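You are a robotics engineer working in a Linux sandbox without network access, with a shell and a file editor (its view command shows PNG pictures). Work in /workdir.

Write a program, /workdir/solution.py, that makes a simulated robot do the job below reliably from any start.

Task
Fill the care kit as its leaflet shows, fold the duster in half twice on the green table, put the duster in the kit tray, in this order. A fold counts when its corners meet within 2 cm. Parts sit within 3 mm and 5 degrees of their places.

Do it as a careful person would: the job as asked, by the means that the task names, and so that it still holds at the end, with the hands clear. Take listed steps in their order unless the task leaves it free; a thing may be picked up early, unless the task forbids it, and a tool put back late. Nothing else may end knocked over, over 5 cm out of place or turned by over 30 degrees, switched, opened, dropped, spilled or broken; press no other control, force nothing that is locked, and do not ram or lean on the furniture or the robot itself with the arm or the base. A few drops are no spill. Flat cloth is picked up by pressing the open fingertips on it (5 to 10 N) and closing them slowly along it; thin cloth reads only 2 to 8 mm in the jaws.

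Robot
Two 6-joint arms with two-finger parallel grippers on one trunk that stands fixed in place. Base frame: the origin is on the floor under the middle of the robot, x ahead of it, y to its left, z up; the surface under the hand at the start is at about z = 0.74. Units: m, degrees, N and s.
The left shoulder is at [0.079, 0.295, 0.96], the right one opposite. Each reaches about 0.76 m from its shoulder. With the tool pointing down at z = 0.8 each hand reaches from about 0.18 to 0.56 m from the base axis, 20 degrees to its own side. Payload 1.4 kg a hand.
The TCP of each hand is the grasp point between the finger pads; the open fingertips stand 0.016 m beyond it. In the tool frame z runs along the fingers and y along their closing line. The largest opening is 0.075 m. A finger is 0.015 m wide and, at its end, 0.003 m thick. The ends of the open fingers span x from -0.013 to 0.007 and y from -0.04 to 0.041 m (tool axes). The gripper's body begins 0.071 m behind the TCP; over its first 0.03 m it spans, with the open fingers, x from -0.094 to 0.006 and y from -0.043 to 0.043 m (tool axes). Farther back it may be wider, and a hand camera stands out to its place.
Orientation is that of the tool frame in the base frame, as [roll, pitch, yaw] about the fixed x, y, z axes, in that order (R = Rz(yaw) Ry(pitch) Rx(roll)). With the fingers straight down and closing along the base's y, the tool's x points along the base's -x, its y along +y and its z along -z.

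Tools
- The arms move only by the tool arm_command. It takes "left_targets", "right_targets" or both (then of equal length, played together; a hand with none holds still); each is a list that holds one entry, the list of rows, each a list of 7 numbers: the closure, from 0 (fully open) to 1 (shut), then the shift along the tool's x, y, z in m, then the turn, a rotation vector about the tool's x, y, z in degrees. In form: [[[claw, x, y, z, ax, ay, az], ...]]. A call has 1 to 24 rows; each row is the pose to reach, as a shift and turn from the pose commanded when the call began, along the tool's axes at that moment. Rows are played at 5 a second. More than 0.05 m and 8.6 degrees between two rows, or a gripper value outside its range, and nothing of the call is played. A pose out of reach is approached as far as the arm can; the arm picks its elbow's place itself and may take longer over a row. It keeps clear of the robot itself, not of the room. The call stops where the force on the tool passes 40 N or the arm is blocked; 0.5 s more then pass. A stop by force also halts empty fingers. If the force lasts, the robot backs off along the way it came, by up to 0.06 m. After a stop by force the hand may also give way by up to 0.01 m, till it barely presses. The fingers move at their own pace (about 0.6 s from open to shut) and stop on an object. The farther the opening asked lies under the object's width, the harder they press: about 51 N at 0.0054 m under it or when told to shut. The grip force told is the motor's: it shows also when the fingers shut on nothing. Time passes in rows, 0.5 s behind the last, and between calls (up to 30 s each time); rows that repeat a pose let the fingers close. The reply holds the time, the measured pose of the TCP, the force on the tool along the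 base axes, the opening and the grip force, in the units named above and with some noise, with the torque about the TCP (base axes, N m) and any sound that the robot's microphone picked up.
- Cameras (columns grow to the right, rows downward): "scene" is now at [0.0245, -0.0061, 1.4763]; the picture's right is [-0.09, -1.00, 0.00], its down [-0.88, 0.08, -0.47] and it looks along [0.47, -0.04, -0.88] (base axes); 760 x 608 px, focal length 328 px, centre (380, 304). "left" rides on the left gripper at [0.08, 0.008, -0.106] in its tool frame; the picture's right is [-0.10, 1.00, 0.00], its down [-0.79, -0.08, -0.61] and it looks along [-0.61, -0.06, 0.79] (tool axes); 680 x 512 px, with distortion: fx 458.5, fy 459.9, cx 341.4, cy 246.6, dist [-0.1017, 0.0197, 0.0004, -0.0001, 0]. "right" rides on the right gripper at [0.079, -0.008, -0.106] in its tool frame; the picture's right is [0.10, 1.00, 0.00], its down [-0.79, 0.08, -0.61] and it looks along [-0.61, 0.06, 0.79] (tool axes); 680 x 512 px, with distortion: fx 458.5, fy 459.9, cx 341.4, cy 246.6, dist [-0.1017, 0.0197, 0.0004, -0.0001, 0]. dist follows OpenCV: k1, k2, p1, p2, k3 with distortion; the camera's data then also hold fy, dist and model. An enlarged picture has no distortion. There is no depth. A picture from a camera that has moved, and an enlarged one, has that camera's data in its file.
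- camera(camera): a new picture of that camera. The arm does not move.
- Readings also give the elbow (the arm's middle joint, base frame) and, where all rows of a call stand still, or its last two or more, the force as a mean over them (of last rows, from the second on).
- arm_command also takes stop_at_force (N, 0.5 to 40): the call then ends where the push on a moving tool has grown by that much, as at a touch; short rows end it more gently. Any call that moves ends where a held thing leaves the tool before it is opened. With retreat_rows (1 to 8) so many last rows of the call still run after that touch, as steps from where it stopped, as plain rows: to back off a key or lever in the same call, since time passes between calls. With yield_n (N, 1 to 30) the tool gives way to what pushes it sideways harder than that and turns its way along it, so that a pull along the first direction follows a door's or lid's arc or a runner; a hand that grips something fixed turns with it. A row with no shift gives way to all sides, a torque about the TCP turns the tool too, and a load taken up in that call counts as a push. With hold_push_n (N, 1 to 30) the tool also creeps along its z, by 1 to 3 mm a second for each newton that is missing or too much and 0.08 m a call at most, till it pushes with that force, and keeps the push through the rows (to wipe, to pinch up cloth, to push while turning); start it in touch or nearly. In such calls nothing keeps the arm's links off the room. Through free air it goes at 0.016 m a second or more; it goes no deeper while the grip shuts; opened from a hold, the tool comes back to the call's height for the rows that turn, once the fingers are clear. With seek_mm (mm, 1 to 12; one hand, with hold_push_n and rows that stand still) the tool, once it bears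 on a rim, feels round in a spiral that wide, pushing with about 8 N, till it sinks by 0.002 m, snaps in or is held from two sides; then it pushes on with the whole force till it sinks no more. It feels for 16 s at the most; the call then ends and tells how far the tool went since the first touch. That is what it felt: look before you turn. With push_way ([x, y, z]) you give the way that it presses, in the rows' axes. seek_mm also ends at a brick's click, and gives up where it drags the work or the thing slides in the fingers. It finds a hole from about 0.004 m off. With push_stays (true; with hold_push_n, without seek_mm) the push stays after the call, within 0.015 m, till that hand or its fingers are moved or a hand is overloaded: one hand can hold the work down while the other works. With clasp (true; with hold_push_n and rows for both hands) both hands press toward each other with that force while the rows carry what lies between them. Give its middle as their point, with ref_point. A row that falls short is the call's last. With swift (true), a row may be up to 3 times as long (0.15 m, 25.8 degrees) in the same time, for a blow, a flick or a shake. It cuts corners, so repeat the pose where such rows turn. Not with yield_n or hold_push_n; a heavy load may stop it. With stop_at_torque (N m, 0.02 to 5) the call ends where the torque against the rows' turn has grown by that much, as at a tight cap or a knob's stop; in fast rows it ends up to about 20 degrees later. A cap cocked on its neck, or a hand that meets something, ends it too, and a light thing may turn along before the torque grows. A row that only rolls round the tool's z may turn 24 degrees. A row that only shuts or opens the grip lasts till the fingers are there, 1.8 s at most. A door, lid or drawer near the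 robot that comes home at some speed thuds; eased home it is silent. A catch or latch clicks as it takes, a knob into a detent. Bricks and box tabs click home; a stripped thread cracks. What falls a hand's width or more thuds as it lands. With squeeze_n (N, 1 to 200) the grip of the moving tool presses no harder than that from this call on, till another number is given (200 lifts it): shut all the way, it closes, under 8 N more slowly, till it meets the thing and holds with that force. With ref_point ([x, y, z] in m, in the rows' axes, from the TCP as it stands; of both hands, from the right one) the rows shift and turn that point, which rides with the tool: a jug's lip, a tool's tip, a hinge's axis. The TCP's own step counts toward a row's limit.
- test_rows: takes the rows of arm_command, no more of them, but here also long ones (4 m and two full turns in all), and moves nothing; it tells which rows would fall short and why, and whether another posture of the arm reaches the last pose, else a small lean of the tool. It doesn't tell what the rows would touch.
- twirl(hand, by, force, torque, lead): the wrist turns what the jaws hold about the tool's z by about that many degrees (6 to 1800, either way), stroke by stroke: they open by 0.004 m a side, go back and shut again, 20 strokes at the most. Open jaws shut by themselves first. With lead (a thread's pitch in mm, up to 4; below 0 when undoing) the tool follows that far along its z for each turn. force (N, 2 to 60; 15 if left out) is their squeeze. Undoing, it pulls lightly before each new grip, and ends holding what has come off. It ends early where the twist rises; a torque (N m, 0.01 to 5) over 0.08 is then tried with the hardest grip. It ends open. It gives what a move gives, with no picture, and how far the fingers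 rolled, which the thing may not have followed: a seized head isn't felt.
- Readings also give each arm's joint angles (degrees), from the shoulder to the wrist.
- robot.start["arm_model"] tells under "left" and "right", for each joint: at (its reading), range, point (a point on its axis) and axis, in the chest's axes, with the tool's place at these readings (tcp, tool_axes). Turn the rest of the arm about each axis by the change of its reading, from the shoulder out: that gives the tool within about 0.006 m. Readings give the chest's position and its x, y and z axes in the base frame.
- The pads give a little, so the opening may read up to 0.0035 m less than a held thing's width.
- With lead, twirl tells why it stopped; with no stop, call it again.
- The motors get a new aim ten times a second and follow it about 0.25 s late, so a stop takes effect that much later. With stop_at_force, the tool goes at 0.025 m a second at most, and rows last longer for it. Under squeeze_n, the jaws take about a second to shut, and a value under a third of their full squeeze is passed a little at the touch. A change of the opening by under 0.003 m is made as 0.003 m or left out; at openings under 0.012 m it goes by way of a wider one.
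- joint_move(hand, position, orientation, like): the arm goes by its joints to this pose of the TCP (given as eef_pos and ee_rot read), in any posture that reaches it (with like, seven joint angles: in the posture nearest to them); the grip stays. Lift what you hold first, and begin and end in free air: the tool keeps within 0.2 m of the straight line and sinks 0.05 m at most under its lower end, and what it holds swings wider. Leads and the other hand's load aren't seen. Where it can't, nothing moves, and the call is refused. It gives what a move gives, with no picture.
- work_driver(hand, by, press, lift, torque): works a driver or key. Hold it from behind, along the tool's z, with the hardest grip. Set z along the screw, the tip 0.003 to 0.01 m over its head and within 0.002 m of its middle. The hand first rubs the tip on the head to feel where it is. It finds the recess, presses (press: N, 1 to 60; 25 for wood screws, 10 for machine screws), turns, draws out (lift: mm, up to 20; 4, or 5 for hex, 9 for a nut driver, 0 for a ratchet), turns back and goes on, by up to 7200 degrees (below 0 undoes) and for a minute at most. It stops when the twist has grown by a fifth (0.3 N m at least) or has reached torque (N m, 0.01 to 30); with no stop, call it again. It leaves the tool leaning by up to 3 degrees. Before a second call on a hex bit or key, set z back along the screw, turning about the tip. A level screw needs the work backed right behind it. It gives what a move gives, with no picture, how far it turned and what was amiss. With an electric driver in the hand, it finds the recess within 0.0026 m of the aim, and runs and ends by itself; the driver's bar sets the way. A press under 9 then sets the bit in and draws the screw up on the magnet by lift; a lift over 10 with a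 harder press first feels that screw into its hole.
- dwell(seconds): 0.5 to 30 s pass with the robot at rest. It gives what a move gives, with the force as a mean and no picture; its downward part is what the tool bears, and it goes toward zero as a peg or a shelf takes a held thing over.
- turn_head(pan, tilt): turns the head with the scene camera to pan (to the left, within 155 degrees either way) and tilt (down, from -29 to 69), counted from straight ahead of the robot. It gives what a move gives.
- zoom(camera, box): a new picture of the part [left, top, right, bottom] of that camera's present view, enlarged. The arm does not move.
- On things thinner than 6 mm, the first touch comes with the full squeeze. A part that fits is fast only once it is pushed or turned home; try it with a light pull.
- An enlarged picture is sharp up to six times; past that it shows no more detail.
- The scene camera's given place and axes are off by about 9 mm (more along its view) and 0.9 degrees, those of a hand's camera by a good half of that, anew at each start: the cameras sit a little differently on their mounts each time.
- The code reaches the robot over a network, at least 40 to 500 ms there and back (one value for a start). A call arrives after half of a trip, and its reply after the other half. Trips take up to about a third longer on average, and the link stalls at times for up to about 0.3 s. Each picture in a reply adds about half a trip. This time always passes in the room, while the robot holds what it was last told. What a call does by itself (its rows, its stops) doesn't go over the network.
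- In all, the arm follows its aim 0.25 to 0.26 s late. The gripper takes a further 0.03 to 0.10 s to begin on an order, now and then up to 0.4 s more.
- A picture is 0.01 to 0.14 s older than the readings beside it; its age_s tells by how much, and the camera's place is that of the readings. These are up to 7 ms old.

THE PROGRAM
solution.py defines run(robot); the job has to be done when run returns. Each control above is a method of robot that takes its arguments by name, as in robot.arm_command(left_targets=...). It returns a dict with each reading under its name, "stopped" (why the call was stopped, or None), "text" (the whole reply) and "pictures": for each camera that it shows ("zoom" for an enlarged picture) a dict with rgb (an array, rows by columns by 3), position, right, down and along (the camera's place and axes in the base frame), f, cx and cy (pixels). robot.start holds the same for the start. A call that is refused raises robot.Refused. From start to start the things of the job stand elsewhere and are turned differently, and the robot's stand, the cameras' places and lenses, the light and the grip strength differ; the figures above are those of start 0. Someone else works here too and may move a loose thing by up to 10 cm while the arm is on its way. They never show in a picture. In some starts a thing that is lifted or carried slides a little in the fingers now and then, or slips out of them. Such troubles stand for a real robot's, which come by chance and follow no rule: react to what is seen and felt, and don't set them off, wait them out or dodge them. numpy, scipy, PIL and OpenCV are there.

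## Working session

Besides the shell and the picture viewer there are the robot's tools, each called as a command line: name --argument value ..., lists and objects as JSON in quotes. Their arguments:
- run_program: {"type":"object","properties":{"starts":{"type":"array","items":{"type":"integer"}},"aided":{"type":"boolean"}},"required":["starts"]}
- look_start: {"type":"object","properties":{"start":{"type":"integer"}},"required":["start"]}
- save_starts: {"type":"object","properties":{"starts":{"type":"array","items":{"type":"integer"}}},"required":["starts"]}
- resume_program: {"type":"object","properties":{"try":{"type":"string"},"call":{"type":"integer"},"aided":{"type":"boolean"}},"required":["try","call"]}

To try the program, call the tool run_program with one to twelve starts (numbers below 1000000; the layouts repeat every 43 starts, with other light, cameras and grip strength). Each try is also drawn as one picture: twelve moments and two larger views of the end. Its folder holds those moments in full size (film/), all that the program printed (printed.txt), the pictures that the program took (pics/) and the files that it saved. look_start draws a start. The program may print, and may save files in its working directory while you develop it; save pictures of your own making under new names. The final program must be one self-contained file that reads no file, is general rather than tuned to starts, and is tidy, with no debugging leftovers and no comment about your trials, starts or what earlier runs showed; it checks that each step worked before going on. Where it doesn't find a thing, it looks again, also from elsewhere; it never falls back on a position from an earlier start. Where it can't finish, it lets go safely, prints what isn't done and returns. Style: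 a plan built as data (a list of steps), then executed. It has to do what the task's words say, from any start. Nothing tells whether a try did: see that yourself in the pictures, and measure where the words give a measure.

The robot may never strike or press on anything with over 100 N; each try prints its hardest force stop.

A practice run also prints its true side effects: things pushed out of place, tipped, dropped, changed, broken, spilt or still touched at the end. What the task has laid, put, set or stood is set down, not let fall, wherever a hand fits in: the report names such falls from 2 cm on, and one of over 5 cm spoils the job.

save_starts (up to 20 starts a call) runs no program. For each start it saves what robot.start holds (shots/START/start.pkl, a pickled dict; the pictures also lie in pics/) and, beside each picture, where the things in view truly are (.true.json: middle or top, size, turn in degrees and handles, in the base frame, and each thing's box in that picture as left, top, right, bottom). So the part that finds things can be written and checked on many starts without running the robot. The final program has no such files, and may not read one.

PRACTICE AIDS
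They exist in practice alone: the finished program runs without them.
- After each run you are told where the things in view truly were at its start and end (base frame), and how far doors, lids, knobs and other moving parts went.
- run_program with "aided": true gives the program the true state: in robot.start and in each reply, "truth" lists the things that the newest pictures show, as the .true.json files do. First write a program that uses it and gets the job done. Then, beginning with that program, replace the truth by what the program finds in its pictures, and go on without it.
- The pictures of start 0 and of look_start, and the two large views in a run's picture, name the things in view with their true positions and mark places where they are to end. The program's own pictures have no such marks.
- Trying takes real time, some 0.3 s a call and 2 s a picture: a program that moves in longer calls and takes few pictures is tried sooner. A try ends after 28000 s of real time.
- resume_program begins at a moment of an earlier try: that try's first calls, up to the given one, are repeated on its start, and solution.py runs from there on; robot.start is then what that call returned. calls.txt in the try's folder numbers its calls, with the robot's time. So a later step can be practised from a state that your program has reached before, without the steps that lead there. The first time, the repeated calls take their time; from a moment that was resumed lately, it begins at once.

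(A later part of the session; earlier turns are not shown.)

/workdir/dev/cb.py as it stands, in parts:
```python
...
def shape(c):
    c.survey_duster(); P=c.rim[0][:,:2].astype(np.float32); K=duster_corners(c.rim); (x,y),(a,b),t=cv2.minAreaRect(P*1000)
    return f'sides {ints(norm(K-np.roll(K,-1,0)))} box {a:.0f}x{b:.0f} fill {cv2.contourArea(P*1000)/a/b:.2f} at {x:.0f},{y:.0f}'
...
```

View /workdir/runs/135_start315/film.png

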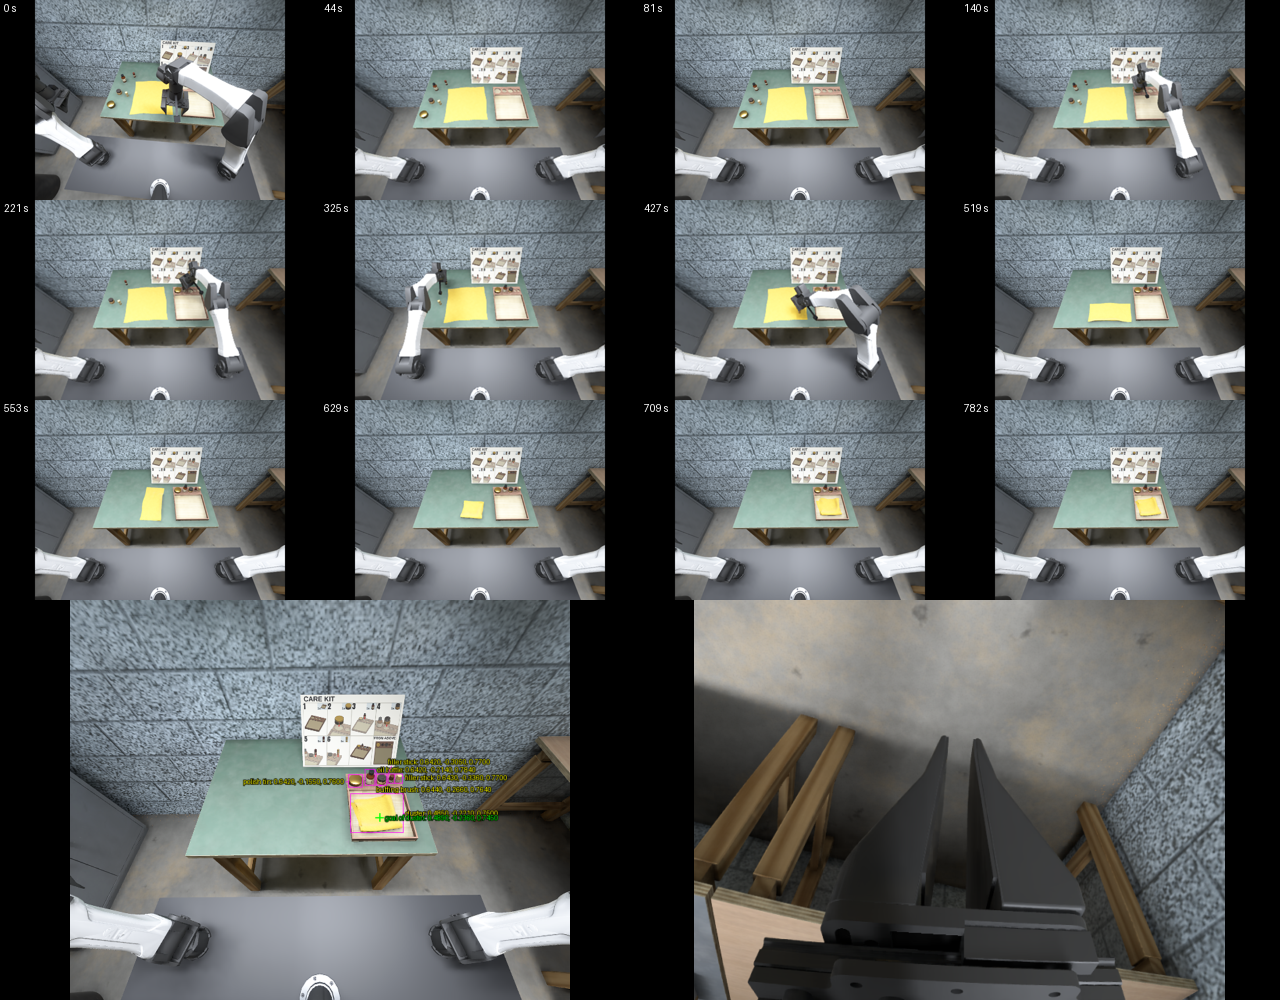

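```bash
cd /workdir && cat src/k_plan.py && cat src/j_fold.py
```

```text
# ---------------------------------------------------------------- the plan

# done looks whether the aim is reached; act works toward it from what done has seen, at most so many times.
Step = namedtuple("Step", "aim act done tries")


def plan(cell):
    return [
        Step("find the green table", cell.survey_table, lambda: cell.table is not None, 2),
        *(Step(f"calibrate the {arm.name} arm", partial(cell.calibrate, arm), partial(getattr, arm, "calibrated"), 3) for arm in cell.arms),
        *(Step(f"seat the {part.name}", partial(seat, cell, part), partial(is_seated, cell, part), 7) for part in PARTS),
        Step("fold the duster in half", partial(fold_across, cell), partial(is_folded, cell, STRIP), 3),
        Step("turn the duster for its second fold", partial(turn_strip, cell), partial(runs_ahead, cell), 3),
        Step("fold the duster in half again", partial(fold_lengthwise, cell), partial(is_folded, cell, SQUARE), 3),
        Step("put the duster in the kit tray", partial(stow, cell), partial(is_stowed, cell), 5),
        Step("even out the duster's corners", partial(even_out, cell), partial(corners_meet, cell), 3),
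        Step("end with the hands clear and every part in its hole", cell.park_both, partial(kit_is_full, cell), 1),
    ]


def empty_hands(cell):
    """Sets down what the hands still hold, and raises them."""
    with_cloth = [arm for arm in cell.arms if arm not in cell.loads and arm.opening == 0 and holds_cloth(arm)]
    if with_cloth:
        lowest = min(arm.pose.outward(TIP)[2] for arm in with_cloth)
        floor = WALL_TOP if clearance(cell, at_height(cell.right.pose.at, TABLE_Z)[None]) < 0.02 else TABLE_Z
        cell.move({arm: [arm.pose.shifted(UP * min(0.0, floor + 0.006 - lowest))] for arm in with_cloth}, 0.012, limp=True)
        cell.grip(with_cloth, 0.03, 5, limp=True)
    for arm in cell.arms:
        load = cell.loads.get(arm)
        if load and holds(arm, load.part):
            set_on_duster(cell, arm, load)
        cell.loads.pop(arm, None)
        if arm.pose.at[2] < TRAVEL_Z - 0.01:
            cell.grip([arm], min(WIDEST, arm.width + 0.008), squeeze_n=200, limp=True)
            cell.move({arm: [arm.pose.shifted(UP * 0.025), arm.drawn_in(arm.pose.raised_to(TRAVEL_Z))]}, 0.015, limp=True)


def carry_out(cell, step):
    """Works at a step until its aim is seen to be reached. Returns whether it is."""
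    for tries_left in range(step.tries, -1, -1):
        try:
            empty_hands(cell)
            if step.done():
                return True
            if tries_left:
                step.act()
        except (Trouble, ValueError) as trouble:
            print(f"Trouble on the way to {step.aim}: {trouble}.")
            if not isinstance(trouble, Trouble): print(traceback.format_exc()[-500:]) #D
    return False


def run(robot):
    cell = Cell(robot)
    steps = plan(cell)
    while steps and carry_out(cell, steps[0]):
        print(f"Done: {steps.pop(0).aim}.")
    for step in steps:
        print(f"Not done: {step.aim}.")
    with suppress(Trouble):
        empty_hands(cell)
        cell.park_both()


# ---------------------------------------------------------------- folding and stowing the duster

MIDDLE_PINCH = Pinch(0.045, 8, ease_at=0.017)
END_PINCH = Pinch(0.046, 10, outside=0.006, rise=0.0014, level_to=0.046, advance=0.3)
STACK_PINCH = Pinch(0.058, 10, outside=0.006, rise=0.0035)
END_LEAN, LAYING_TILT = 28, -25
HEM, HEM_HEIGHT, CARRYING_HEIGHT, PIN_ROOM = 0.031, 0.028, 0.06, 0.008
OPEN, STRIP, SQUARE = (1, 1), (1, 0.5), (0.5, 0.5)
COMPARTMENT, COMPARTMENT_SIZE = np.array([-0.041, 0.0, TRAY_FLOOR]), np.array([0.222, 0.224])


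def expect(cell, shape):
    if not has_shape(cell, *shape):
        raise Trouble("the duster does not lie as this step needs it")


def is_folded(cell, shape):
    cell.survey_duster()
    return has_shape(cell, *shape)


def take_middle(cell, poses):
    """Pinches up one ridge between both hands."""
    hover(cell, poses, MIDDLE_PINCH.opening)
    for force in (8, 9, 10):
        pinch(cell, poses, MIDDLE_PINCH._replace(force=force))
        poses = {arm: pose for arm, pose in poses.items() if not holds_cloth(arm)}
        if not poses:
            return
        follow(cell, [{arm: arm.pose.shifted(UP * 0.02) for arm in poses}], 0.01)
        cell.grip(list(poses), MIDDLE_PINCH.opening)
    raise Trouble("the fingers did not catch the duster")


def fold_across(cell):
    """Lifts the duster by its middle line until both halves hang, and lays them down toward the robot."""
    def hands(at, tilt, line=LEFT):
        return facing(cell, at, line, half, 16, tilt)

    expect(cell, OPEN)
    corners, middle, across, along = lie_of_duster(cell)
    middle, half = middle - along * 0.001, norm(corners[0] + corners[3] - corners[1] - corners[2]) / 4 - 0.023
    end = np.array([np.clip(0.35, cell.table[0] - 0.258, cell.table[0] - 0.178), max(0.0, cell.table[1] + 0.045), TABLE_Z + 0.008])
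    top = at_height(end + AHEAD * 0.21, TABLE_Z + 0.175)
    take_middle(cell, {arm: level_hand(cell, arm, middle + across * half * arm.side, bearing(-across * arm.side), 16, 35)
                       for arm in cell.arms})
    half = norm(cell.left.pose.outward(TIP) - cell.right.pose.outward(TIP)) / 2 + 0.001
    follow(cell, [{arm: arm.pose.shifted(UP * 0.03) for arm in cell.arms},
                  hands(at_height(middle * 0.7 + top * 0.3, top[2]), 0, across), hands(top, 12)], 0.02)
    check_hold(cell.arms)
    follow(cell, [hands((top + end) / 2 + (0.01, 0, -0.008), 18), hands(end + (0.02, 0, 0.006), 30), hands(end, 30)], 0.012)
    let_go(cell, cell.arms, 0.022, [(0.012, AHEAD * -0.003), (0.05, AHEAD * -0.006)])
    withdraw(cell, cell.arms)


def strip_lie(cell):
    """The strip's middle and the bearing of its length, and the place that it is folded at."""
    corners, middle, across, along = lie_of_duster(cell)
    turn = bearing(along if norm(corners[3] - corners[0]) > norm(corners[1] - corners[0]) else -across)
    return middle, turn, np.array([max(0.398, cell.table[0] - 0.105), max(0.0, cell.table[1] + 0.025), TABLE_Z])


def runs_ahead(cell):
    cell.survey_duster()
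    middle, turn, goal = strip_lie(cell)
    print('   strip', ints(middle - goal), round(turn)) #D
    return abs(turn) < 12 and norm(middle - goal) < 0.04


def turn_strip(cell):
    """Turns the folded strip with two fingertips until it runs away from the robot, its open side to the left."""
    def hand(arm, share):
        tip = middle + (goal - middle) * (min(1.0, 1.5 * share), np.clip(2 * share - 1, 0, 1), 0.0)
        tip = tip + far_side * arm.side * toward(turn * (1 - share) + 15 * far_side) * (0.1 + 0.002 * share)
        straight = arm.heading_to(tip)
        heading = 0.45 * straight - 0.55 * 90 * arm.side
        poses = [hand_at(tip, np.interp(lean, (34, 48), (heading, straight)), lean) for lean in range(22, 45)]
        return next((pose for pose in poses if arm.reaches(pose, 0.015)), hand_at(tip, straight, 44))

    expect(cell, STRIP)
    middle, turn, goal = strip_lie(cell)
    far_side = (cell.left if abs(turn) < 40 and goal[1] > 0.03 else cell.right).side
    shares = np.linspace(0, 1, 5 + int(max(abs(turn) / 5, norm(goal - middle) / 0.008)))
    slide(cell, [{arm: hand(arm, share) for arm in cell.arms} for share in shares], 0.0)


def take_near_end(cell, corners, along, across):
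    """Pinches both layers at both near corners of the strip. Returns how far the open corner stands out beside the left hand."""
    def poses_for(arms):
        return {arm: edge_pose(cell, arm, edges[arm], along, bearing(-across * arm.side), END_LEAN, grip) for arm in arms}

    def caught(arm):
        left_behind = glance(cell, arm)(grid(edges[arm], along, (0.003, 0.016), across, (-0.008, 0.008))) > 0.5
        print('   left behind', arm.name, round(left_behind.mean(), 2), ints(arm.pose.outward(TIP) - edges[arm])); tag(cell, f'{arm.name}lift{len(V.setdefault("n", []))}') #D
        return holds_cloth(arm) and left_behind.mean() < 0.2

    corner, grip = corners[0], END_PINCH
    grip = grip._replace(**V.get('end', {})) #D
    edges = {cell.left: rim_point(cell, corner - across * 0.014, along), cell.right: rim_point(cell, corners[1] + across * 0.009, along)}
    hover(cell, poses_for(cell.arms), grip.opening)
    empty = cell.arms
    for _ in range(3):
        for arm in empty:
            cover = glance(cell, arm)
            tag(cell, f'{arm.name}hover{len(V.setdefault("n", []))}') #D
            if arm is cell.left:
                corner = corner_seen(cover, corner, -along, across, 0.03)
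            edge = edge_seen(cover, corner - across * 0.014 if arm is cell.left else edges[arm], along)
            print('   edge', arm.name, edge is not None and ints(edge - edges[arm]), 'corner', ints(corner - corners[0])) #D
            edges[arm] = edges[arm] if edge is None else edge
        pinch(cell, poses_for(empty), grip, along, across * 0.005)
        D = cloth(cell, 'pinched', corner + along * .16, .25); print('  pinched far', ints((D[2] - D[1])[:2]), 'moved', ints((D[1] - corners[3])[:2])) #D
        low = {arm: arm.pose.shifted(UP * 0.004) for arm in cell.arms}
        ahead = max(0.024 - (pose.outward(TIP) - edges[arm]) @ along for arm, pose in low.items())
        follow(cell, [{arm: pose.shifted(UP * 0.022 + along * max(ahead, 0.004)) for arm, pose in low.items()}], 0.008)
        empty = [arm for arm in cell.arms if not caught(arm)]
        D = cloth(cell, 'lifted', corner, .1); print('  held', rel(D[NEAR], cell.left.pose.outward(TIP), along, across), 'far', ints((D[2] - D[1])[:2])); V['n'].append(1) #D
        if not empty:
            return (corner - cell.left.pose.outward(TIP)) @ across
        follow(cell, [low], 0.008)
        grip = grip._replace(rise=grip.rise + 0.0005)
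        let_go(cell, empty, grip.opening, [(0.0, UP * 0.025)])
    raise Trouble("the fingers did not catch both layers of the duster")


def far_end(cell, near, along, across):
    """The strip's far open corner and the way along its far edge to the left, as the left hand's camera sees them."""
    cover = glance(cell, cell.left)
    corner = corner_seen(cover, near, along, across, 0.06)
    points = [edge_seen(cover, corner - across * way, -along) for way in np.arange(0.01, 0.125, 0.005)]
    points = np.array([point - corner for point in points if point is not None])
    print('   far edge points', len(points)); tag(cell, 'far') #D
    if len(points) < 8:
        return corner, across
    skew, offset = stats.theilslopes(points @ along, points @ across)[:2]
    return corner + along * offset, unit(across + along * np.clip(skew, -0.1, 0.1))


def fold_lengthwise(cell):
    """Lays the strip's near end over on its far end.

    The pinch leaves the hem standing up. So the hands take it anew by its faces, bend it back, and lay it down again.
    """
    def hands(ahead, height, tilt):
        return facing(cell, end + along * ahead + UP * height, across, half, END_LEAN, tilt)

    expect(cell, STRIP)
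    corners, _, _, along = lie_of_duster(cell)
    across = np.cross(UP, along)
    beside = take_near_end(cell, corners, along, across)
    left, right = (at_height(arm.pose.outward(TIP), TABLE_Z) for arm in cell.arms)
    start, half = (left + right) / 2, (left - right) @ across / 2
    end = start + along * (max(0.378, cell.table[0] - 0.143, min(cell.table[0] - 0.121, 0.43)) - start[0]) / along[0]
    back = (start - end) @ along
    follow(cell, [hands((back - 0.125) / 2, 0.095, 10), hands(-0.125, 0.17, 12)], 0.015)
    follow(cell, [hands(-0.1, 0.135, 5), hands(-0.07, 0.075, LAYING_TILT * 0.7), hands(-0.04, 0.03, LAYING_TILT),
                  hands(-0.015, 0.016, LAYING_TILT), hands(0.0, 0.012, LAYING_TILT)], 0.012)

    cell.grip(cell.arms, 0.026, 4, limp=True)
    cell.left.opening = cell.right.opening = 0.044
    follow(cell, [hands(0.011, 0.014, LAYING_TILT / 2), hands(0.018, 0.014, 0)], 0.005)
    cell.settle(hands(0.018, 0.008, 0), 0.001, 2)
    cell.grip(cell.arms, 0.0, 8, limp=True)
    cell.grip(cell.arms, 0.0, limp=True)
    check_hold([cell.left])
    corner, far_edge = far_end(cell, end + along * 0.06 + across * (half + 0.015), along, across)
    D = cloth(cell, 'regrip', end, .13); print('  regrip', mm([a.width for a in cell.arms]), 'held', rel(D[NEAR], cell.left.pose.outward(TIP), along, across), 'beside', mm(beside), 'far', rel(D[FAR], end + across * half, along, across)) #D
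    end = at_height(corner - along * 0.06 - across * (half + beside), TABLE_Z)
    follow(cell, [hands(0.008, 0.03, 0), hands(-0.028, 0.035, LAYING_TILT * 0.4), hands(-0.047, 0.022, LAYING_TILT),
                  hands(-0.047, 0.01, LAYING_TILT)], 0.008)
    follow(cell, [hands(-0.047, 0.04, LAYING_TILT / 2), hands(-0.005, 0.042, 0)], 0.012)

    with suppress(Trouble):
        corner, far_edge = far_end(cell, corner, along, across)
    D = cloth(cell, 'look', end, .13); print('  look', rel(D[FAR], end + across * half, along, across), 'seen', rel(corner[None], end + across * half, along, across), 'skew', round(bearing(far_edge) - bearing(across), 1)) #D
    across, along = far_edge, np.cross(far_edge, UP)
    end = at_height(corner - along * HEM - across * (half + beside - 0.01), TABLE_Z)
    end = end + across * (V.get('pre', .01) - .01) - along * (V.get('hem', HEM) - HEM) #D
    laid = hands(0.0, HEM_HEIGHT, LAYING_TILT)
    follow(cell, [hands(-0.025, HEM_HEIGHT + 0.014, LAYING_TILT / 2), hands(-0.01, HEM_HEIGHT + 0.006, LAYING_TILT), laid], 0.01)
    cell.settle(laid, 0.0015, 2)
    D = cloth(cell, 'relaid', end, .13); glance(cell, cell.left); tag(cell, 'relaidh'); print('  relaid', rel(D, at_height(cell.left.pose.outward(TIP), TABLE_Z), along, across), 'tip', ints(cell.left.pose.outward(TIP) - end - across * half), 'tilt', round(np.degrees(np.arcsin(cell.left.pose.axes[2, 1])))) #D
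    let_go(cell, cell.arms, 0.036, [(0.0, UP * 0.03 + along * 0.006)])
    withdraw(cell, cell.arms)


def take_square(cell, arm):
    """Pinches all four layers at the folded duster's closed right side. Returns the hand's axes and the way along that side."""
    corners, _, across, _ = lie_of_duster(cell)
    middle = corners.mean(0) #D
    along = np.cross(across, UP)
    edge = rim_point(cell, corners[1] + along * 0.075, across)
    edge = rim_point(cell, corners[1] + along * V.get('off', .075), across) #D
    grip = STACK_PINCH
    grip = grip._replace(**V.get('stack', {})) #D
    pose = edge_pose(cell, arm, edge, across, bearing(along), 4, grip)
    print('   lean', round(np.degrees(np.arcsin(pose.axes[2, 0]))), ints(edge - middle), round(bearing(along))) #D
    hover(cell, {arm: pose}, grip.opening)
    pinch(cell, {arm: pose}, grip, across)
    state(cell, 'nipped', middle, .13); cell.picture('right', (150, 100, 530, 386)); tag(cell, 'side') #D
    follow(cell, [{arm: arm.drawn_in(arm.pose.shifted(UP * 0.03))}], 0.008)
    left_behind = glance(cell, arm)(grid(edge, across, (0.004, 0.016), along, (0.0, 0.02))) > 0.5
    tag(cell, 'nip'); print('   nip', round(left_behind.mean(), 2), mm(arm.width), round(arm.squeeze)) #D
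    check_hold([arm])
    if arm.width < 0.0024 and left_behind.mean() > 0.3:
        raise Trouble("the fingers did not catch all layers of the duster")
    return pose.axes, along


def draw_into_tray(cell, arm):
    """Takes the folded duster by its closed right side and draws it low over the tray's wall."""
    def hand(at, height, left):
        return {arm: arm.drawn_in(placing(TIP, at + UP * height + tray.axes[:, 1] * left, turn @ axes))}

    expect(cell, SQUARE)
    tray, (axes, along) = level_pose(cell.tray), take_square(cell, arm)
    turn = about_z(bearing(tray.axes[:, 0]) - bearing(along))
    CARRYING_HEIGHT = V.get('H', .06) #D
    start, goal = at_height(arm.pose.outward(TIP), TABLE_Z), tray.outward(COMPARTMENT + (0.0, -0.064, 0.0))
    follow(cell, [hand(start, CARRYING_HEIGHT * 0.8, -0.01), hand(start, CARRYING_HEIGHT, -0.03),
                  hand(goal, CARRYING_HEIGHT - 0.005, CARRYING_HEIGHT)], 0.008)
    state(cell, 'across', tray.outward(COMPARTMENT + LEFT * .07), .17) #D
    follow(cell, [hand(goal, height, 0.007 + 0.8 * height) for height in (0.035, 0.016, 0.008)], 0.008)
    let_go(cell, [arm], 0.04, [(0.012, np.zeros(3)), (0.05, np.zeros(3))])
    withdraw(cell, [arm])


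def slide_square(cell, goal):
    middle = at_height(lie_of_duster(cell)[1], goal[2])
    arm = cell.left if middle[1] + goal[1] > 0 else cell.right
    farthest = max(middle, goal, key=lambda at: norm(at - arm.base))
    pose = level_hand(cell, arm, farthest + UP * 0.004, arm.heading_to(farthest), 4).shifted(middle - farthest)
    slide(cell, [{arm: pose.shifted((goal - middle) * share)} for share in np.linspace(0, 1, 10)], 0.05)


def stow(cell):
    """Brings the folded duster into the tray. It is first slid nearer if the hand could not stand upright at its side.

    Where it already lies in the tray, but over a wall, it is slid to the middle.
    """
    middle, inside = lie_of_duster(cell)[1], level_pose(cell.tray).outward(COMPARTMENT)
    beside = at_height(level_pose(cell.tray).outward(COMPARTMENT + (-0.022, TRAY_SIZE[1] / 2 + 0.115, 0.0)), TABLE_Z)
    if norm(inside - middle) < 0.09:
        slide_square(cell, inside)
    elif norm(beside - middle) > 0.02 and not cell.right.reaches(hand_at(middle - LEFT * 0.058, 0, 4), 0.012):
        print('   slide', ints(beside - middle)) #D
        slide_square(cell, beside)
    else:
        draw_into_tray(cell, cell.right)


def is_stowed(cell):
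    cell.survey_tray()
    folded = is_folded(cell, SQUARE)
    outline = (level_pose(cell.tray).inward(cell.rim[0]) - COMPARTMENT)[:, :2]
    print('   in tray', ints(outline.min(0)), ints(outline.max(0))) #D
    return folded and (np.abs(outline - (0.006, -0.006)) < COMPARTMENT_SIZE / 2 + 0.002).all()


def fanning(cell):
    """The open corners of the bottom sheet and of the top sheet, and the way inward from the duster's left side.

    Layers that have shifted show as stairs in the outline, or else by the thin shadow of the top sheet's edge.
    """
    corners = duster_corners(cell.rim)
    along = unit(flat(corners[3] - corners[0] + corners[2] - corners[1]))
    inward, view = np.cross(along, UP), cell.from_head(corners[3], 0.17)
    low, high = (view.on_plane(border(yellowness(view) > 0.5), TRAY_FLOOR + height) for height in (0.001, 0.005))
    bottom, top = low[(low @ (0.3 * along - inward)).argmax()], high[(high @ (along - 0.4 * inward)).argmax()]
    aside = max((top - bottom) @ inward, darkest_line(view, bottom - along * 0.02, -along, inward) - 0.004)
    ahead = ((high - bottom)[np.abs((high - bottom) @ inward - aside) < 0.005] @ along).max(initial=0.0)
    print('   fan', ints([ahead, aside, (top - bottom) @ inward])) #D
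    return bottom, bottom + along * ahead + inward * aside, inward


def corners_meet(cell):
    cell.survey_duster()
    bottom, top, inward = fanning(cell)
    return norm(top - bottom) < (V.get('ok', .015) if (top - bottom) @ inward > PIN_ROOM else 0.02) #D
    return norm(top - bottom) < (0.014 if (top - bottom) @ inward > PIN_ROOM else 0.02)


def even_out(cell):
    """Pins the bottom sheet with one finger where it stands out, and draws the top sheet up to it with the other.

    Where the upper layers overhang the bottom sheet's far edge, that finger presses there, so that all of them follow it.
    """
    arm, (bottom, top, inward) = cell.right, fanning(cell)
    along = np.cross(UP, inward)
    ahead, aside = (top - bottom) @ along, (top - bottom) @ inward
    if aside < PIN_ROOM:
        raise Trouble("too little of the bottom sheet shows to pin it")
    reach, rise = (0.002, 0.0015) if ahead > 0.011 else (ahead - 0.018, 0.0025)
    slope = np.clip(ahead / aside, 0.0, 0.8)
    back = max(0.012, slope * (aside + 0.006) - reach)
    pin = bottom - along * back + inward * (0.004 + 0.004 * slope + 0.07 * back)
    drawer = bottom + along * reach + inward * (aside + 0.013)
    opening, line = norm(drawer - pin), unit(drawer - pin)
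    stroke = min((aside - 0.003) / (line @ inward), opening - 0.01, 0.022)
    tip = at_height((pin + drawer) / 2, TRAY_FLOOR + 0.002)
    pose = level_hand(cell, arm, tip, bearing(line) + 90, 4).turned_about(tip, turned(np.cross(line, UP) * rise / opening))
    hover(cell, {arm: pose}, opening)
    touch(cell, {arm: pose})
    bear_down(cell, [arm], 6)
    k = len(V.setdefault('e', [])); V['e'].append(1); cell.picture('right', (150, 100, 530, 386)); tag(cell, f'pinned{k}') #D
    drawn = np.r_[np.linspace(0, stroke, max(2, int(stroke / 0.0032) + 1))[1:], stroke]
    cell.play({arm: [(arm.reading.shifted(-line * way * 0.6), opening - way) for way in drawn]}, limp=True)
    cell.picture('right', (150, 100, 530, 386)); tag(cell, f'drawn{k}'); state(cell, f'drawnS{k}', top + inward * .06, .17); print('   tip', ints(arm.pose.outward(TIP) - tip), mm(opening), mm(stroke), round(bearing(line) + 90), mm(arm.width), round(arm.force[2])) #D
    follow(cell, [{arm: arm.pose.shifted(UP * 0.035)}], 0.008)
    withdraw(cell, [arm])
    state(cell, f'even{k}', top + inward * .06, .17) #D
```

```bash
cd /workdir && ls runs/135_start315/pics | grep png | tail -32 | tr '\n' ' '; cat dev/last.py; cat dev/mont.py; cat dev/fn.py
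```

```text
520_zoom.png 521_scene.png 522_zoom.png 526_zoom.png 536_zoom.png 537_zoom.png 538_scene.png 539_zoom.png 543_zoom.png 558_right.png 567_zoom.png 568_zoom.png 569_scene.png 570_zoom.png 571_scene.png 572_zoom.png 573_zoom.png 574_zoom.png 578_zoom.png 594_scene.png 595_zoom.png 596_zoom.png 597_zoom.png 601_zoom.png 623_scene.png 624_zoom.png 625_zoom.png 626_zoom.png 630_zoom.png 638_scene.png 639_zoom.png 640_zoom.png import sys,glob,os
from mont import montage
rows=[]
for d in sys.argv[2:]:
    fs=sorted(glob.glob(f'runs/{d}/pics/*.png'))
    r=[i for i,f in enumerate(fs) if f.endswith('_right.png')][-1]
    sc=[i for i,f in enumerate(fs) if f.endswith('_scene.png')]
    before=[i for i in sc if i<r][-1]; after=[i for i in sc if i>r]
    rows+= [fs[before+1],fs[r],fs[after[0]+1],fs[after[-1]+1]]
montage(rows,4,'/workdir/pics/m.png',int(sys.argv[1]))
import sys,cv2,numpy as np,glob,os
def montage(files,cols,out,w=500,flip=True):
    ims=[]
    for f in files:
        im=cv2.imread(f) if isinstance(f,str) else f
        if isinstance(f,str) and flip and ('left' in f or 'right' in f): im=im[::-1,::-1].copy()
        h=int(w*0.78); s=min(w/im.shape[1],h/im.shape[0])
        im=cv2.resize(im,None,fx=s,fy=s,interpolation=cv2.INTER_AREA)
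        c=np.zeros((h,w,3),np.uint8); c[:im.shape[0],:im.shape[1]]=im[:h,:w]
        if isinstance(f,str): cv2.putText(c,os.path.basename(f)[:-4],(3,14),0,0.5,(0,0,255),1)
        ims.append(c)
    while len(ims)%cols: ims.append(ims[0]*0)
    cv2.imwrite(out,np.vstack([np.hstack(ims[i:i+cols]) for i in range(0,len(ims),cols)]))
if __name__=='__main__':
    montage(sys.argv[3:],int(sys.argv[1]),'/workdir/pics/m.png',int(sys.argv[2]))
import sys, json, glob, numpy as np, cv2, traceback
def mm(v): return (np.asarray(v)*1e3).round(1).tolist()
def ints(v): return (np.asarray(v)*1e3).round().astype(int).tolist()
exec(''.join(open(f).read() for f in sorted(glob.glob('/workdir/src/*.py'))))
def load(f):
    d=json.load(open(f+'.json')); d['rgb']=cv2.imread(f+'.png')[...,::-1]; return d
class C: pass
ims=[]
for a in sys.argv[1:]:
    r,n=a.split(':'); fs=sorted(f[:-4] for f in glob.glob(f'/workdir/runs/{r}/pics/*.png')); i=[k for k,f in enumerate(fs) if f.endswith(n+'_zoom')][0]
    cast=colour_cast(View(load([f for f in fs if f.endswith("_scene")][1])))
    c=C(); c.rim=duster_rim(View(load(fs[i-1]),cast)); v=View(load(fs[i]),cast); c.from_head=lambda *a:v
    b,t,inw=fanning(c); im=v.rgb.astype(np.uint8)[...,::-1].copy()
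    along=np.cross(UP,inw); ahead=(t-b)@along; aside=max((t-b)@inw,1e-4); reach=.002 if ahead>.011 else ahead-.018; slope=np.clip(ahead/aside,0,.8); back=max(.012,slope*(aside+.006)-reach); pin=b-along*back+inw*(.004+.004*slope+.07*back); dr=b+along*reach+inw*(aside+.013); line=unit(dr-pin); h=np.cross(UP,line)
    for p,col in((b,(255,0,0)),(t,(0,0,255))): cv2.circle(im,tuple(v.project(p).round().astype(int)),2,col,-1)
    for p,s in((pin,-1),(dr,1)):
        q=v.project(np.array([p-h*.001,p+h*.009,p+h*.009+s*line*.0035,p-h*.001+s*line*.0035])); cv2.polylines(im,[q.round().astype(np.int32)],True,(0,0,0),1)
    H,W=im.shape[:2]; im=cv2.resize(im[H//2-80:H//2+100,W//2-100:W//2+100],None,fx=2,fy=2,interpolation=cv2.INTER_CUBIC); cv2.putText(im,a+str(ints([ahead,(t-b)@inw])),(3,14),0,.5,(0,0,255)); ims.append(im)
while len(ims)%4: ims.append(ims[0]*0)
cv2.imwrite('/workdir/pics/m.png',np.vstack([np.hstack(ims[i:i+4]) for i in range(0,len(ims),4)]))
```

```bash
cd /workdir && python3 dev/last.py 330 134_start306 134_start309 134_start310 135_start315 135_start317 && ls -la pics/m.png
```

```text
-rw-r--r-- 1 agent agent 2323407 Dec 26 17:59 pics/m.png
```

View /workdir/pics/m.png

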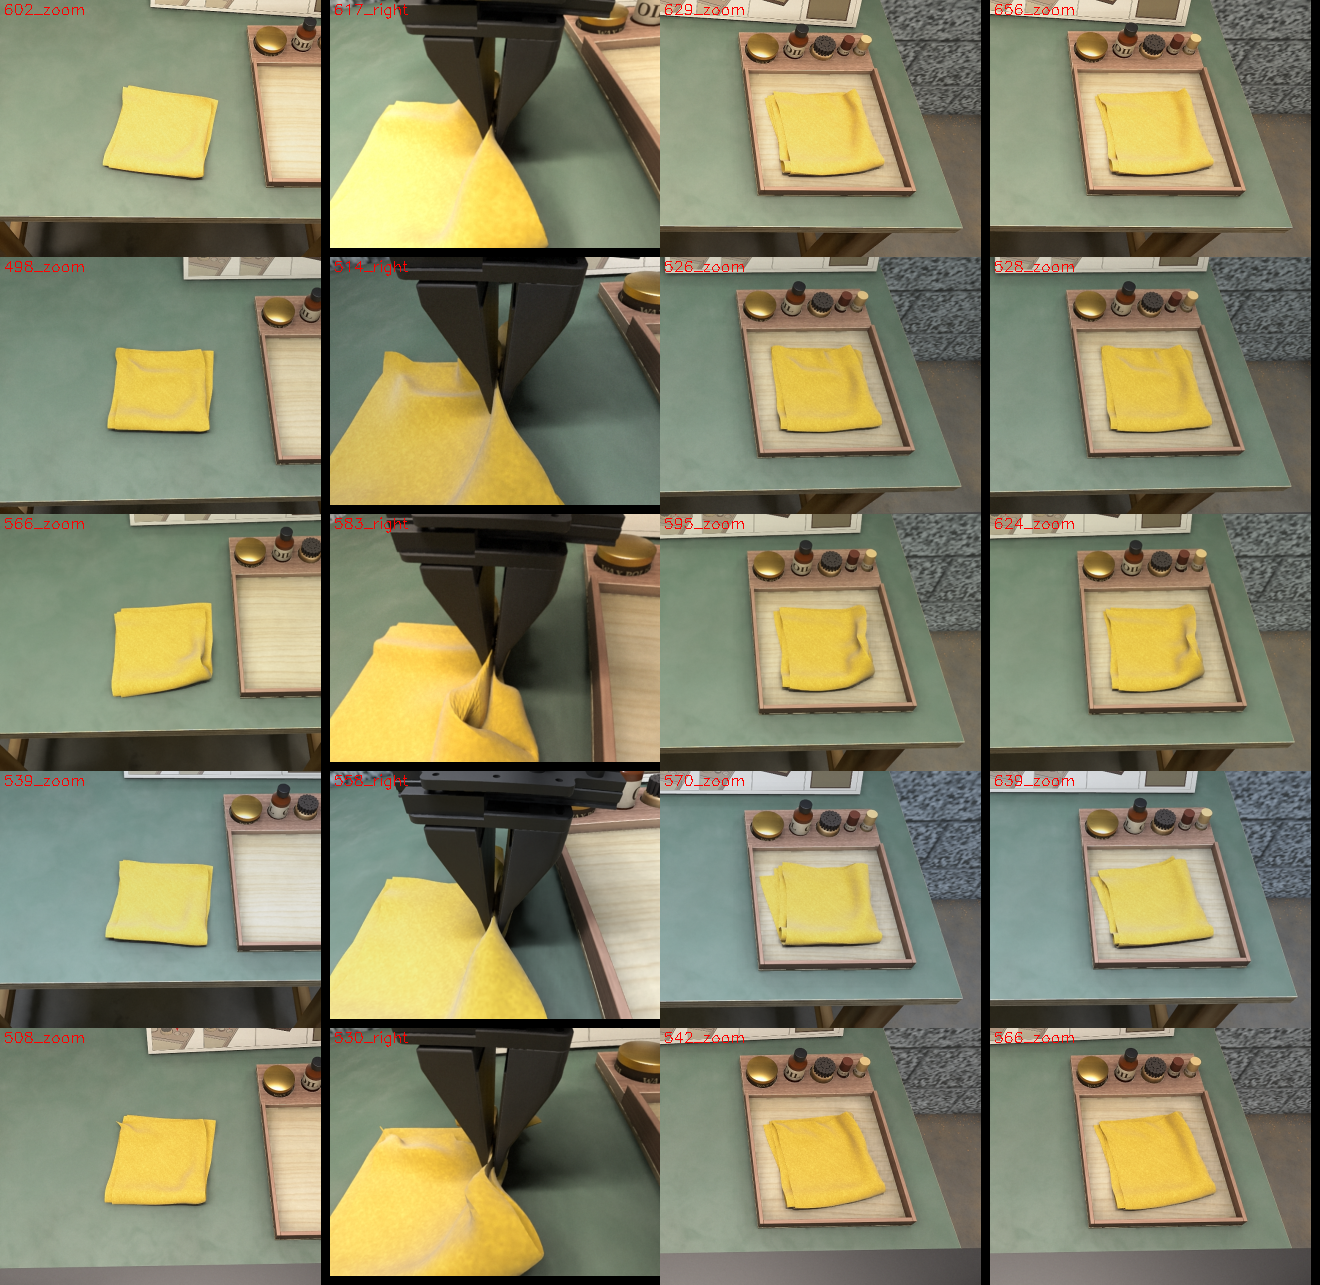

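```bash
cd /workdir && python3 dev/fn.py 135_start315:573 135_start315:596 135_start315:625 135_start315:640 && cp pics/m.png pics/m1.png && python3 dev/mont.py 3 530 runs/135_start315/pics/{578,601,630}_zoom.png && python3 - <<'E'
import cv2,numpy as np
a=cv2.imread('/workdir/pics/m1.png');b=cv2.imread('/workdir/pics/m.png')
w=max(a.shape[1],b.shape[1])
p=lambda x:np.pad(x,((0,0),(0,w-x.shape[1]),(0,0)))
cv2.imwrite('/workdir/pics/m.png',np.vstack([p(a),p(b)]))
E
cat src/i_cloth.py; cat tr.sh
```

```text
   fan [26, 45, 45]
   fan [16, 30, 30]
   fan [10, 19, 17]
   fan [9, 18, 16]

# ---------------------------------------------------------------- handling cloth

TIP = np.array([0.005, 0.0, 0.016])
AHEAD, LEFT = np.eye(3)[:2]

# A pinch: the opening and the push that it begins with, and the opening at which the push is eased. At an edge also:
# how far outside it one finger stands, how much higher the other, down to which opening that step is kept,
# and by what share of the closing the hand moves in.
Pinch = namedtuple("Pinch", "opening force ease_at outside rise level_to advance", defaults=[0.0, 0.0, 0.0, 0.03, 0.0])


def toward(degrees):
    return about_z(degrees)[:, 0]


def hand_at(tip, heading, lean, tilt=0.0):
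    """The pose with the fingertips at a place. Tilt swings the tips to the left of the heading."""
    return placing(TIP, tip, turned(toward(heading) * np.radians(tilt)) @ attitude(heading, lean))


def roomiest(cell, arm, poses):
    """Of poses in order of preference, the first that leaves room for the hand and its arm, else the best."""
    best = -np.inf, None
    for pose in poses:
        room = min(room_for(arm, pose), clearance(cell, pose.outward(HAND)))
        best = max(best, (room, pose), key=lambda option: option[0])
        if room > 0.006:
            break
    if best[0] < 0.006: print('   tight', mm(best[0])) #D
    if best[0] < -0.012:
        raise Trouble(f"the duster lies where the {arm.name} hand has no room")
    return best[1]


def level_hand(cell, arm, tip, heading, lean, turns=0):
    """A pose with a level closing line, as near to this heading and lean as there is room for."""
    options = sorted((more + 1.3 * abs(turn), more, turn) for more in range(0, 39 - lean, 3) for turn in range(-turns, turns + 1, 5))
    return roomiest(cell, arm, (hand_at(tip, heading + turn, lean + more) for _, more, turn in options))


def facing(cell, middle, across, half, lean, tilt):
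    """Both hands facing each other, their tips swung ahead by as near to the tilt as each has room for."""
    swings = sorted(range(-45, 46, 3), key=lambda swing: abs(swing - tilt))
    return {arm: roomiest(cell, arm, (hand_at(middle + across * half * arm.side, bearing(-across * arm.side), lean, swing * arm.side)
                                      for swing in swings)) for arm in cell.arms}


def follow(cell, way, step):
    if not cell.move({arm: [poses[arm] for poses in way] for arm in way[0]}, step, limp=True):
        raise Trouble(f"a hand was stopped: {cell.stopped}")


def press(cell, rows, force):
    down = np.mean([arm.reading.axes.T @ -UP for arm in rows], 0)
    if not cell.play(rows, limp=True, hold_push_n=force, push_way=down.tolist()):
        raise Trouble(f"a hand was stopped: {cell.stopped}")


def edge_pose(cell, arm, edge, inward, heading, lean, grip):
    """The pose to pinch all layers at a point of an edge: one finger stands on the table outside it, the other on the cloth."""
    tip = at_height(edge + inward * (grip.opening / 2 - grip.outside), TABLE_Z + grip.rise / 2)
    return level_hand(cell, arm, tip, heading, lean).turned_about(tip, turned(np.cross(inward, UP) * grip.rise / grip.opening))


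def hover(cell, poses, opening):
    """Brings the fingertips from anywhere to a little above their poses, and sees that the duster is still there."""
    cell.grip(list(poses), opening)
    for arm, pose in poses.items():
        cell.travel(arm, arm.drawn_in(pose.shifted(-pose.axes[:, 2] * 0.06)))
    follow(cell, [{arm: pose.shifted(UP * 0.028) for arm, pose in poses.items()}], 0.012)
    points, tangents = cell.rim
    view = cell.from_head(points.mean(0), 0.27)
    bare = sample(greenness(view), view.project(points + np.cross(UP, tangents) * 0.008)[None]).mean()
    print('   bare', round(float(bare), 3)) #D
    if bare > 0.12:
        raise Trouble("the duster is no longer where it was")


def touch(cell, poses):
    low = {arm: pose.shifted(UP * 0.005) for arm, pose in poses.items()}
    follow(cell, [{arm: pose.shifted(UP * 0.015) for arm, pose in low.items()}, low], 0.012)
    cell.settle(low)


def bear_down(cell, arms, force):
    """Lowers the hands by small steps until each of them presses with a force."""
    for count in range(24):
        missing = {arm: force - arm.force[2] for arm in arms if abs(force - arm.force[2]) > 1.5}
        if not missing:
            print('   bore', count, [a.force.round().tolist() for a in arms]) #D
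            return
        cell.play({arm: [(arm.reading.shifted(-UP * 0.00017 * newtons), arm.opening)] for arm, newtons in missing.items()})
    raise Trouble("the fingertips did not come to press on the duster")


def pinch(cell, poses, grip, inward=np.zeros(3), outward=np.zeros(3)):
    """Presses the open fingertips on the cloth and closes them slowly along it.

    At an edge the hands move in as they close, so the finger on the cloth drags little, and they keep the other on the table.
    """
    def row(arm, width):
        closed = grip.opening - width
        turn = turned(np.cross(inward, UP) * grip.rise * (1 / max(width, grip.level_to) - 1 / grip.opening))
        shift = inward * grip.advance * closed + outward * arm.side * min(1.0, 2 * closed / grip.opening)
        return arm.reading.turned_about(arm.reading.outward(TIP), turn).shifted(shift + UP * 0.003 * (width < grip.ease_at)), width

    touch(cell, poses)
    bear_down(cell, poses, grip.force)
    openings = np.r_[np.linspace(grip.opening, 0, int(grip.opening / 0.0036) + 1)[1:], 0.0, 0.0]
    cell.play({arm: [row(arm, width) for width in openings] for arm in poses}, limp=True)
    print('   pinch', [(ints(a.pose.outward(TIP) - p.outward(TIP)), mm(a.width), round(a.squeeze), round(a.force[2])) for a, p in poses.items()]) #D


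def holds_cloth(arm):
    return 0.001 < arm.width < 0.014


def check_hold(arms):
    for arm in arms:
        if not holds_cloth(arm):
            raise Trouble(f"the duster is not in the {arm.name} hand")


def let_go(cell, arms, opening, way):
    """Opens a little, and takes the fingers off the cloth along the given shifts."""
    cell.grip(arms, opening, int(opening / 0.005), limp=True)
    follow(cell, [{arm: arm.drawn_in(arm.pose.shifted(shift - arm.pose.axes[:, 2] * back)) for arm in arms} for back, shift in way], 0.008)


def withdraw(cell, arms):
    """Takes empty hands up, apart and aside."""
    apart = unit(flat(cell.left.pose.at - cell.right.pose.at)) * 0.03 + LEFT * 0.05
    follow(cell, [{arm: arm.drawn_in(arm.pose.shifted(UP * 0.03 + apart * arm.side * (len(arms) - 1))) for arm in arms}], 0.03)
    cell.park_both()


def slide(cell, way, opening):
    """Presses fingertips lightly on the cloth and takes them along a way, which all its layers follow."""
    hover(cell, way[0], opening)
    touch(cell, way[0])
    press(cell, {arm: [(arm.reading, opening)] * 7 for arm in way[0]}, 3)
    sunk_by = {arm: UP * (arm.pose.outward(TIP) - pose.outward(TIP)) for arm, pose in way[0].items()}
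    press(cell, cell.rows_through({arm: [poses[arm].shifted(shift) for poses in way[1:] + way[-1:] * 2]
                                   for arm, shift in sunk_by.items()}, 0.03, 7.8), 3)
    follow(cell, [{arm: arm.pose.shifted(UP * 0.04) for arm in sunk_by}], 0.01)
    withdraw(cell, list(sunk_by))


def lie_of_duster(cell):
    """The duster as last seen: its corners, its middle, the way across it to the left and the way along it."""
    corners = duster_corners(cell.rim)
    across = unit(flat(corners[0] + corners[3] - corners[1] - corners[2]))
    along = unit(flat(corners[2] + corners[3] - corners[0] - corners[1]))
    return corners, at_height(corners.mean(0), TABLE_Z), across, along


def has_shape(cell, length, width):
    """Whether the duster was last seen to fill a rectangle of these shares of its side."""
    outline = (cell.rim[0][:, :2] * 1000).astype(np.float32)
    sides = np.sort(cv2.minAreaRect(outline)[1])[::-1]
    excess = sides / 1000 - np.array([length, width]) * DUSTER_SIDE
    print('   shape', length, width, ints(excess), round(cv2.contourArea(outline) / sides.prod(), 2)) #D
    return np.abs(excess).max() < 0.03 and cv2.contourArea(outline) > 0.84 * sides.prod()


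def rim_point(cell, at, inward):
    """Where a line through a point enters the duster's outline."""
    points = cell.rim[0] - at
    return at_height(at + inward * (points[np.abs(points @ np.cross(UP, inward)) < 0.01] @ inward).min(), TABLE_Z)


def glance(cell, arm):
    """Looks with a hand's camera. Returns a function that tells of spots on the table: 1 duster, 0 bare, NaN hidden."""
    def cover(spots):
        pixels = view.project(spots)
        return np.where(view.shows(pixels), sample(image, pixels)[..., 0], np.nan)

    view = cell.from_hand(arm)
    view = view.placed(*arm.camera(view, arm.bias))
    warm = np.maximum(np.clip((view.tones[..., 1] - view.tones[..., 2] - 0.15) / 0.1, 0, 1), view.smooth[..., 0] > 250)
    image = np.where(arm.free_of_hand(view) > 0.5, warm, np.nan).astype(np.float32)
    return cover


def grid(at, first, first_range, second, second_range, pitch=0.001):
    a, b = (np.arange(*span, pitch) for span in (first_range, second_range))
    return at_height(at, DUSTER_Z) + a[:, None, None] * first + b[:, None] * second


def edge_seen(cover, near, inward, reach=0.025):
    """Where a line through a point is seen to enter the duster, or None."""
    spots = grid(near, inward, (-reach, reach), np.cross(UP, inward), (-0.002, 0.0021), 0.0005)
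    shown = cover(spots).mean(1)
    steps = np.flatnonzero((shown[:-1] < 0.5) & (shown[1:] >= 0.5))
    return spots[steps[0]:steps[0] + 2].mean((0, 1)) if len(steps) else None


def corner_seen(cover, near, first, second, reach):
    """The duster's corner that points between two directions."""
    spots = grid(near, first, (-reach, reach), second, (-reach, reach))
    spots = spots[largest_patch(cover(spots) > 0.5)]
    if len(spots) > 100:
        corner = spots[(spots @ (first + second)).argmax()]
        if cover(grid(corner, first, (0.003, 0.006), second, (0.003, 0.006))).mean() < 0.2:
            return corner
    raise Trouble("the duster's corner was not seen")
#!/bin/sh
# tr.sh run start from to [hand]
H=${5:-right}
awk -v H=$H '/^#/{h=$0; if($2=="camera"||$2=="zoom") print $1,$2} $1==H"_eef_pos:"{p=$2 $3 $4} $1==H"_ee_rot:"{r=$2 $3 $4} $1==H"_ft_force:"{f=$2 $3 $4} $1==H"_gripper_width:"{print h, p, r, f, $2} /out of reach|^stopped/{print "     " substr($0,1,110)}' /workdir/runs/$1_start$2/replies.txt | sed -n "/^#$3 /,/^#$4 /p" | sed "s/_targets//; s/arm_command //; s/'//g; s/, push_way[^}]*//; s/; the commanded.*//" | cut -c1-170
```

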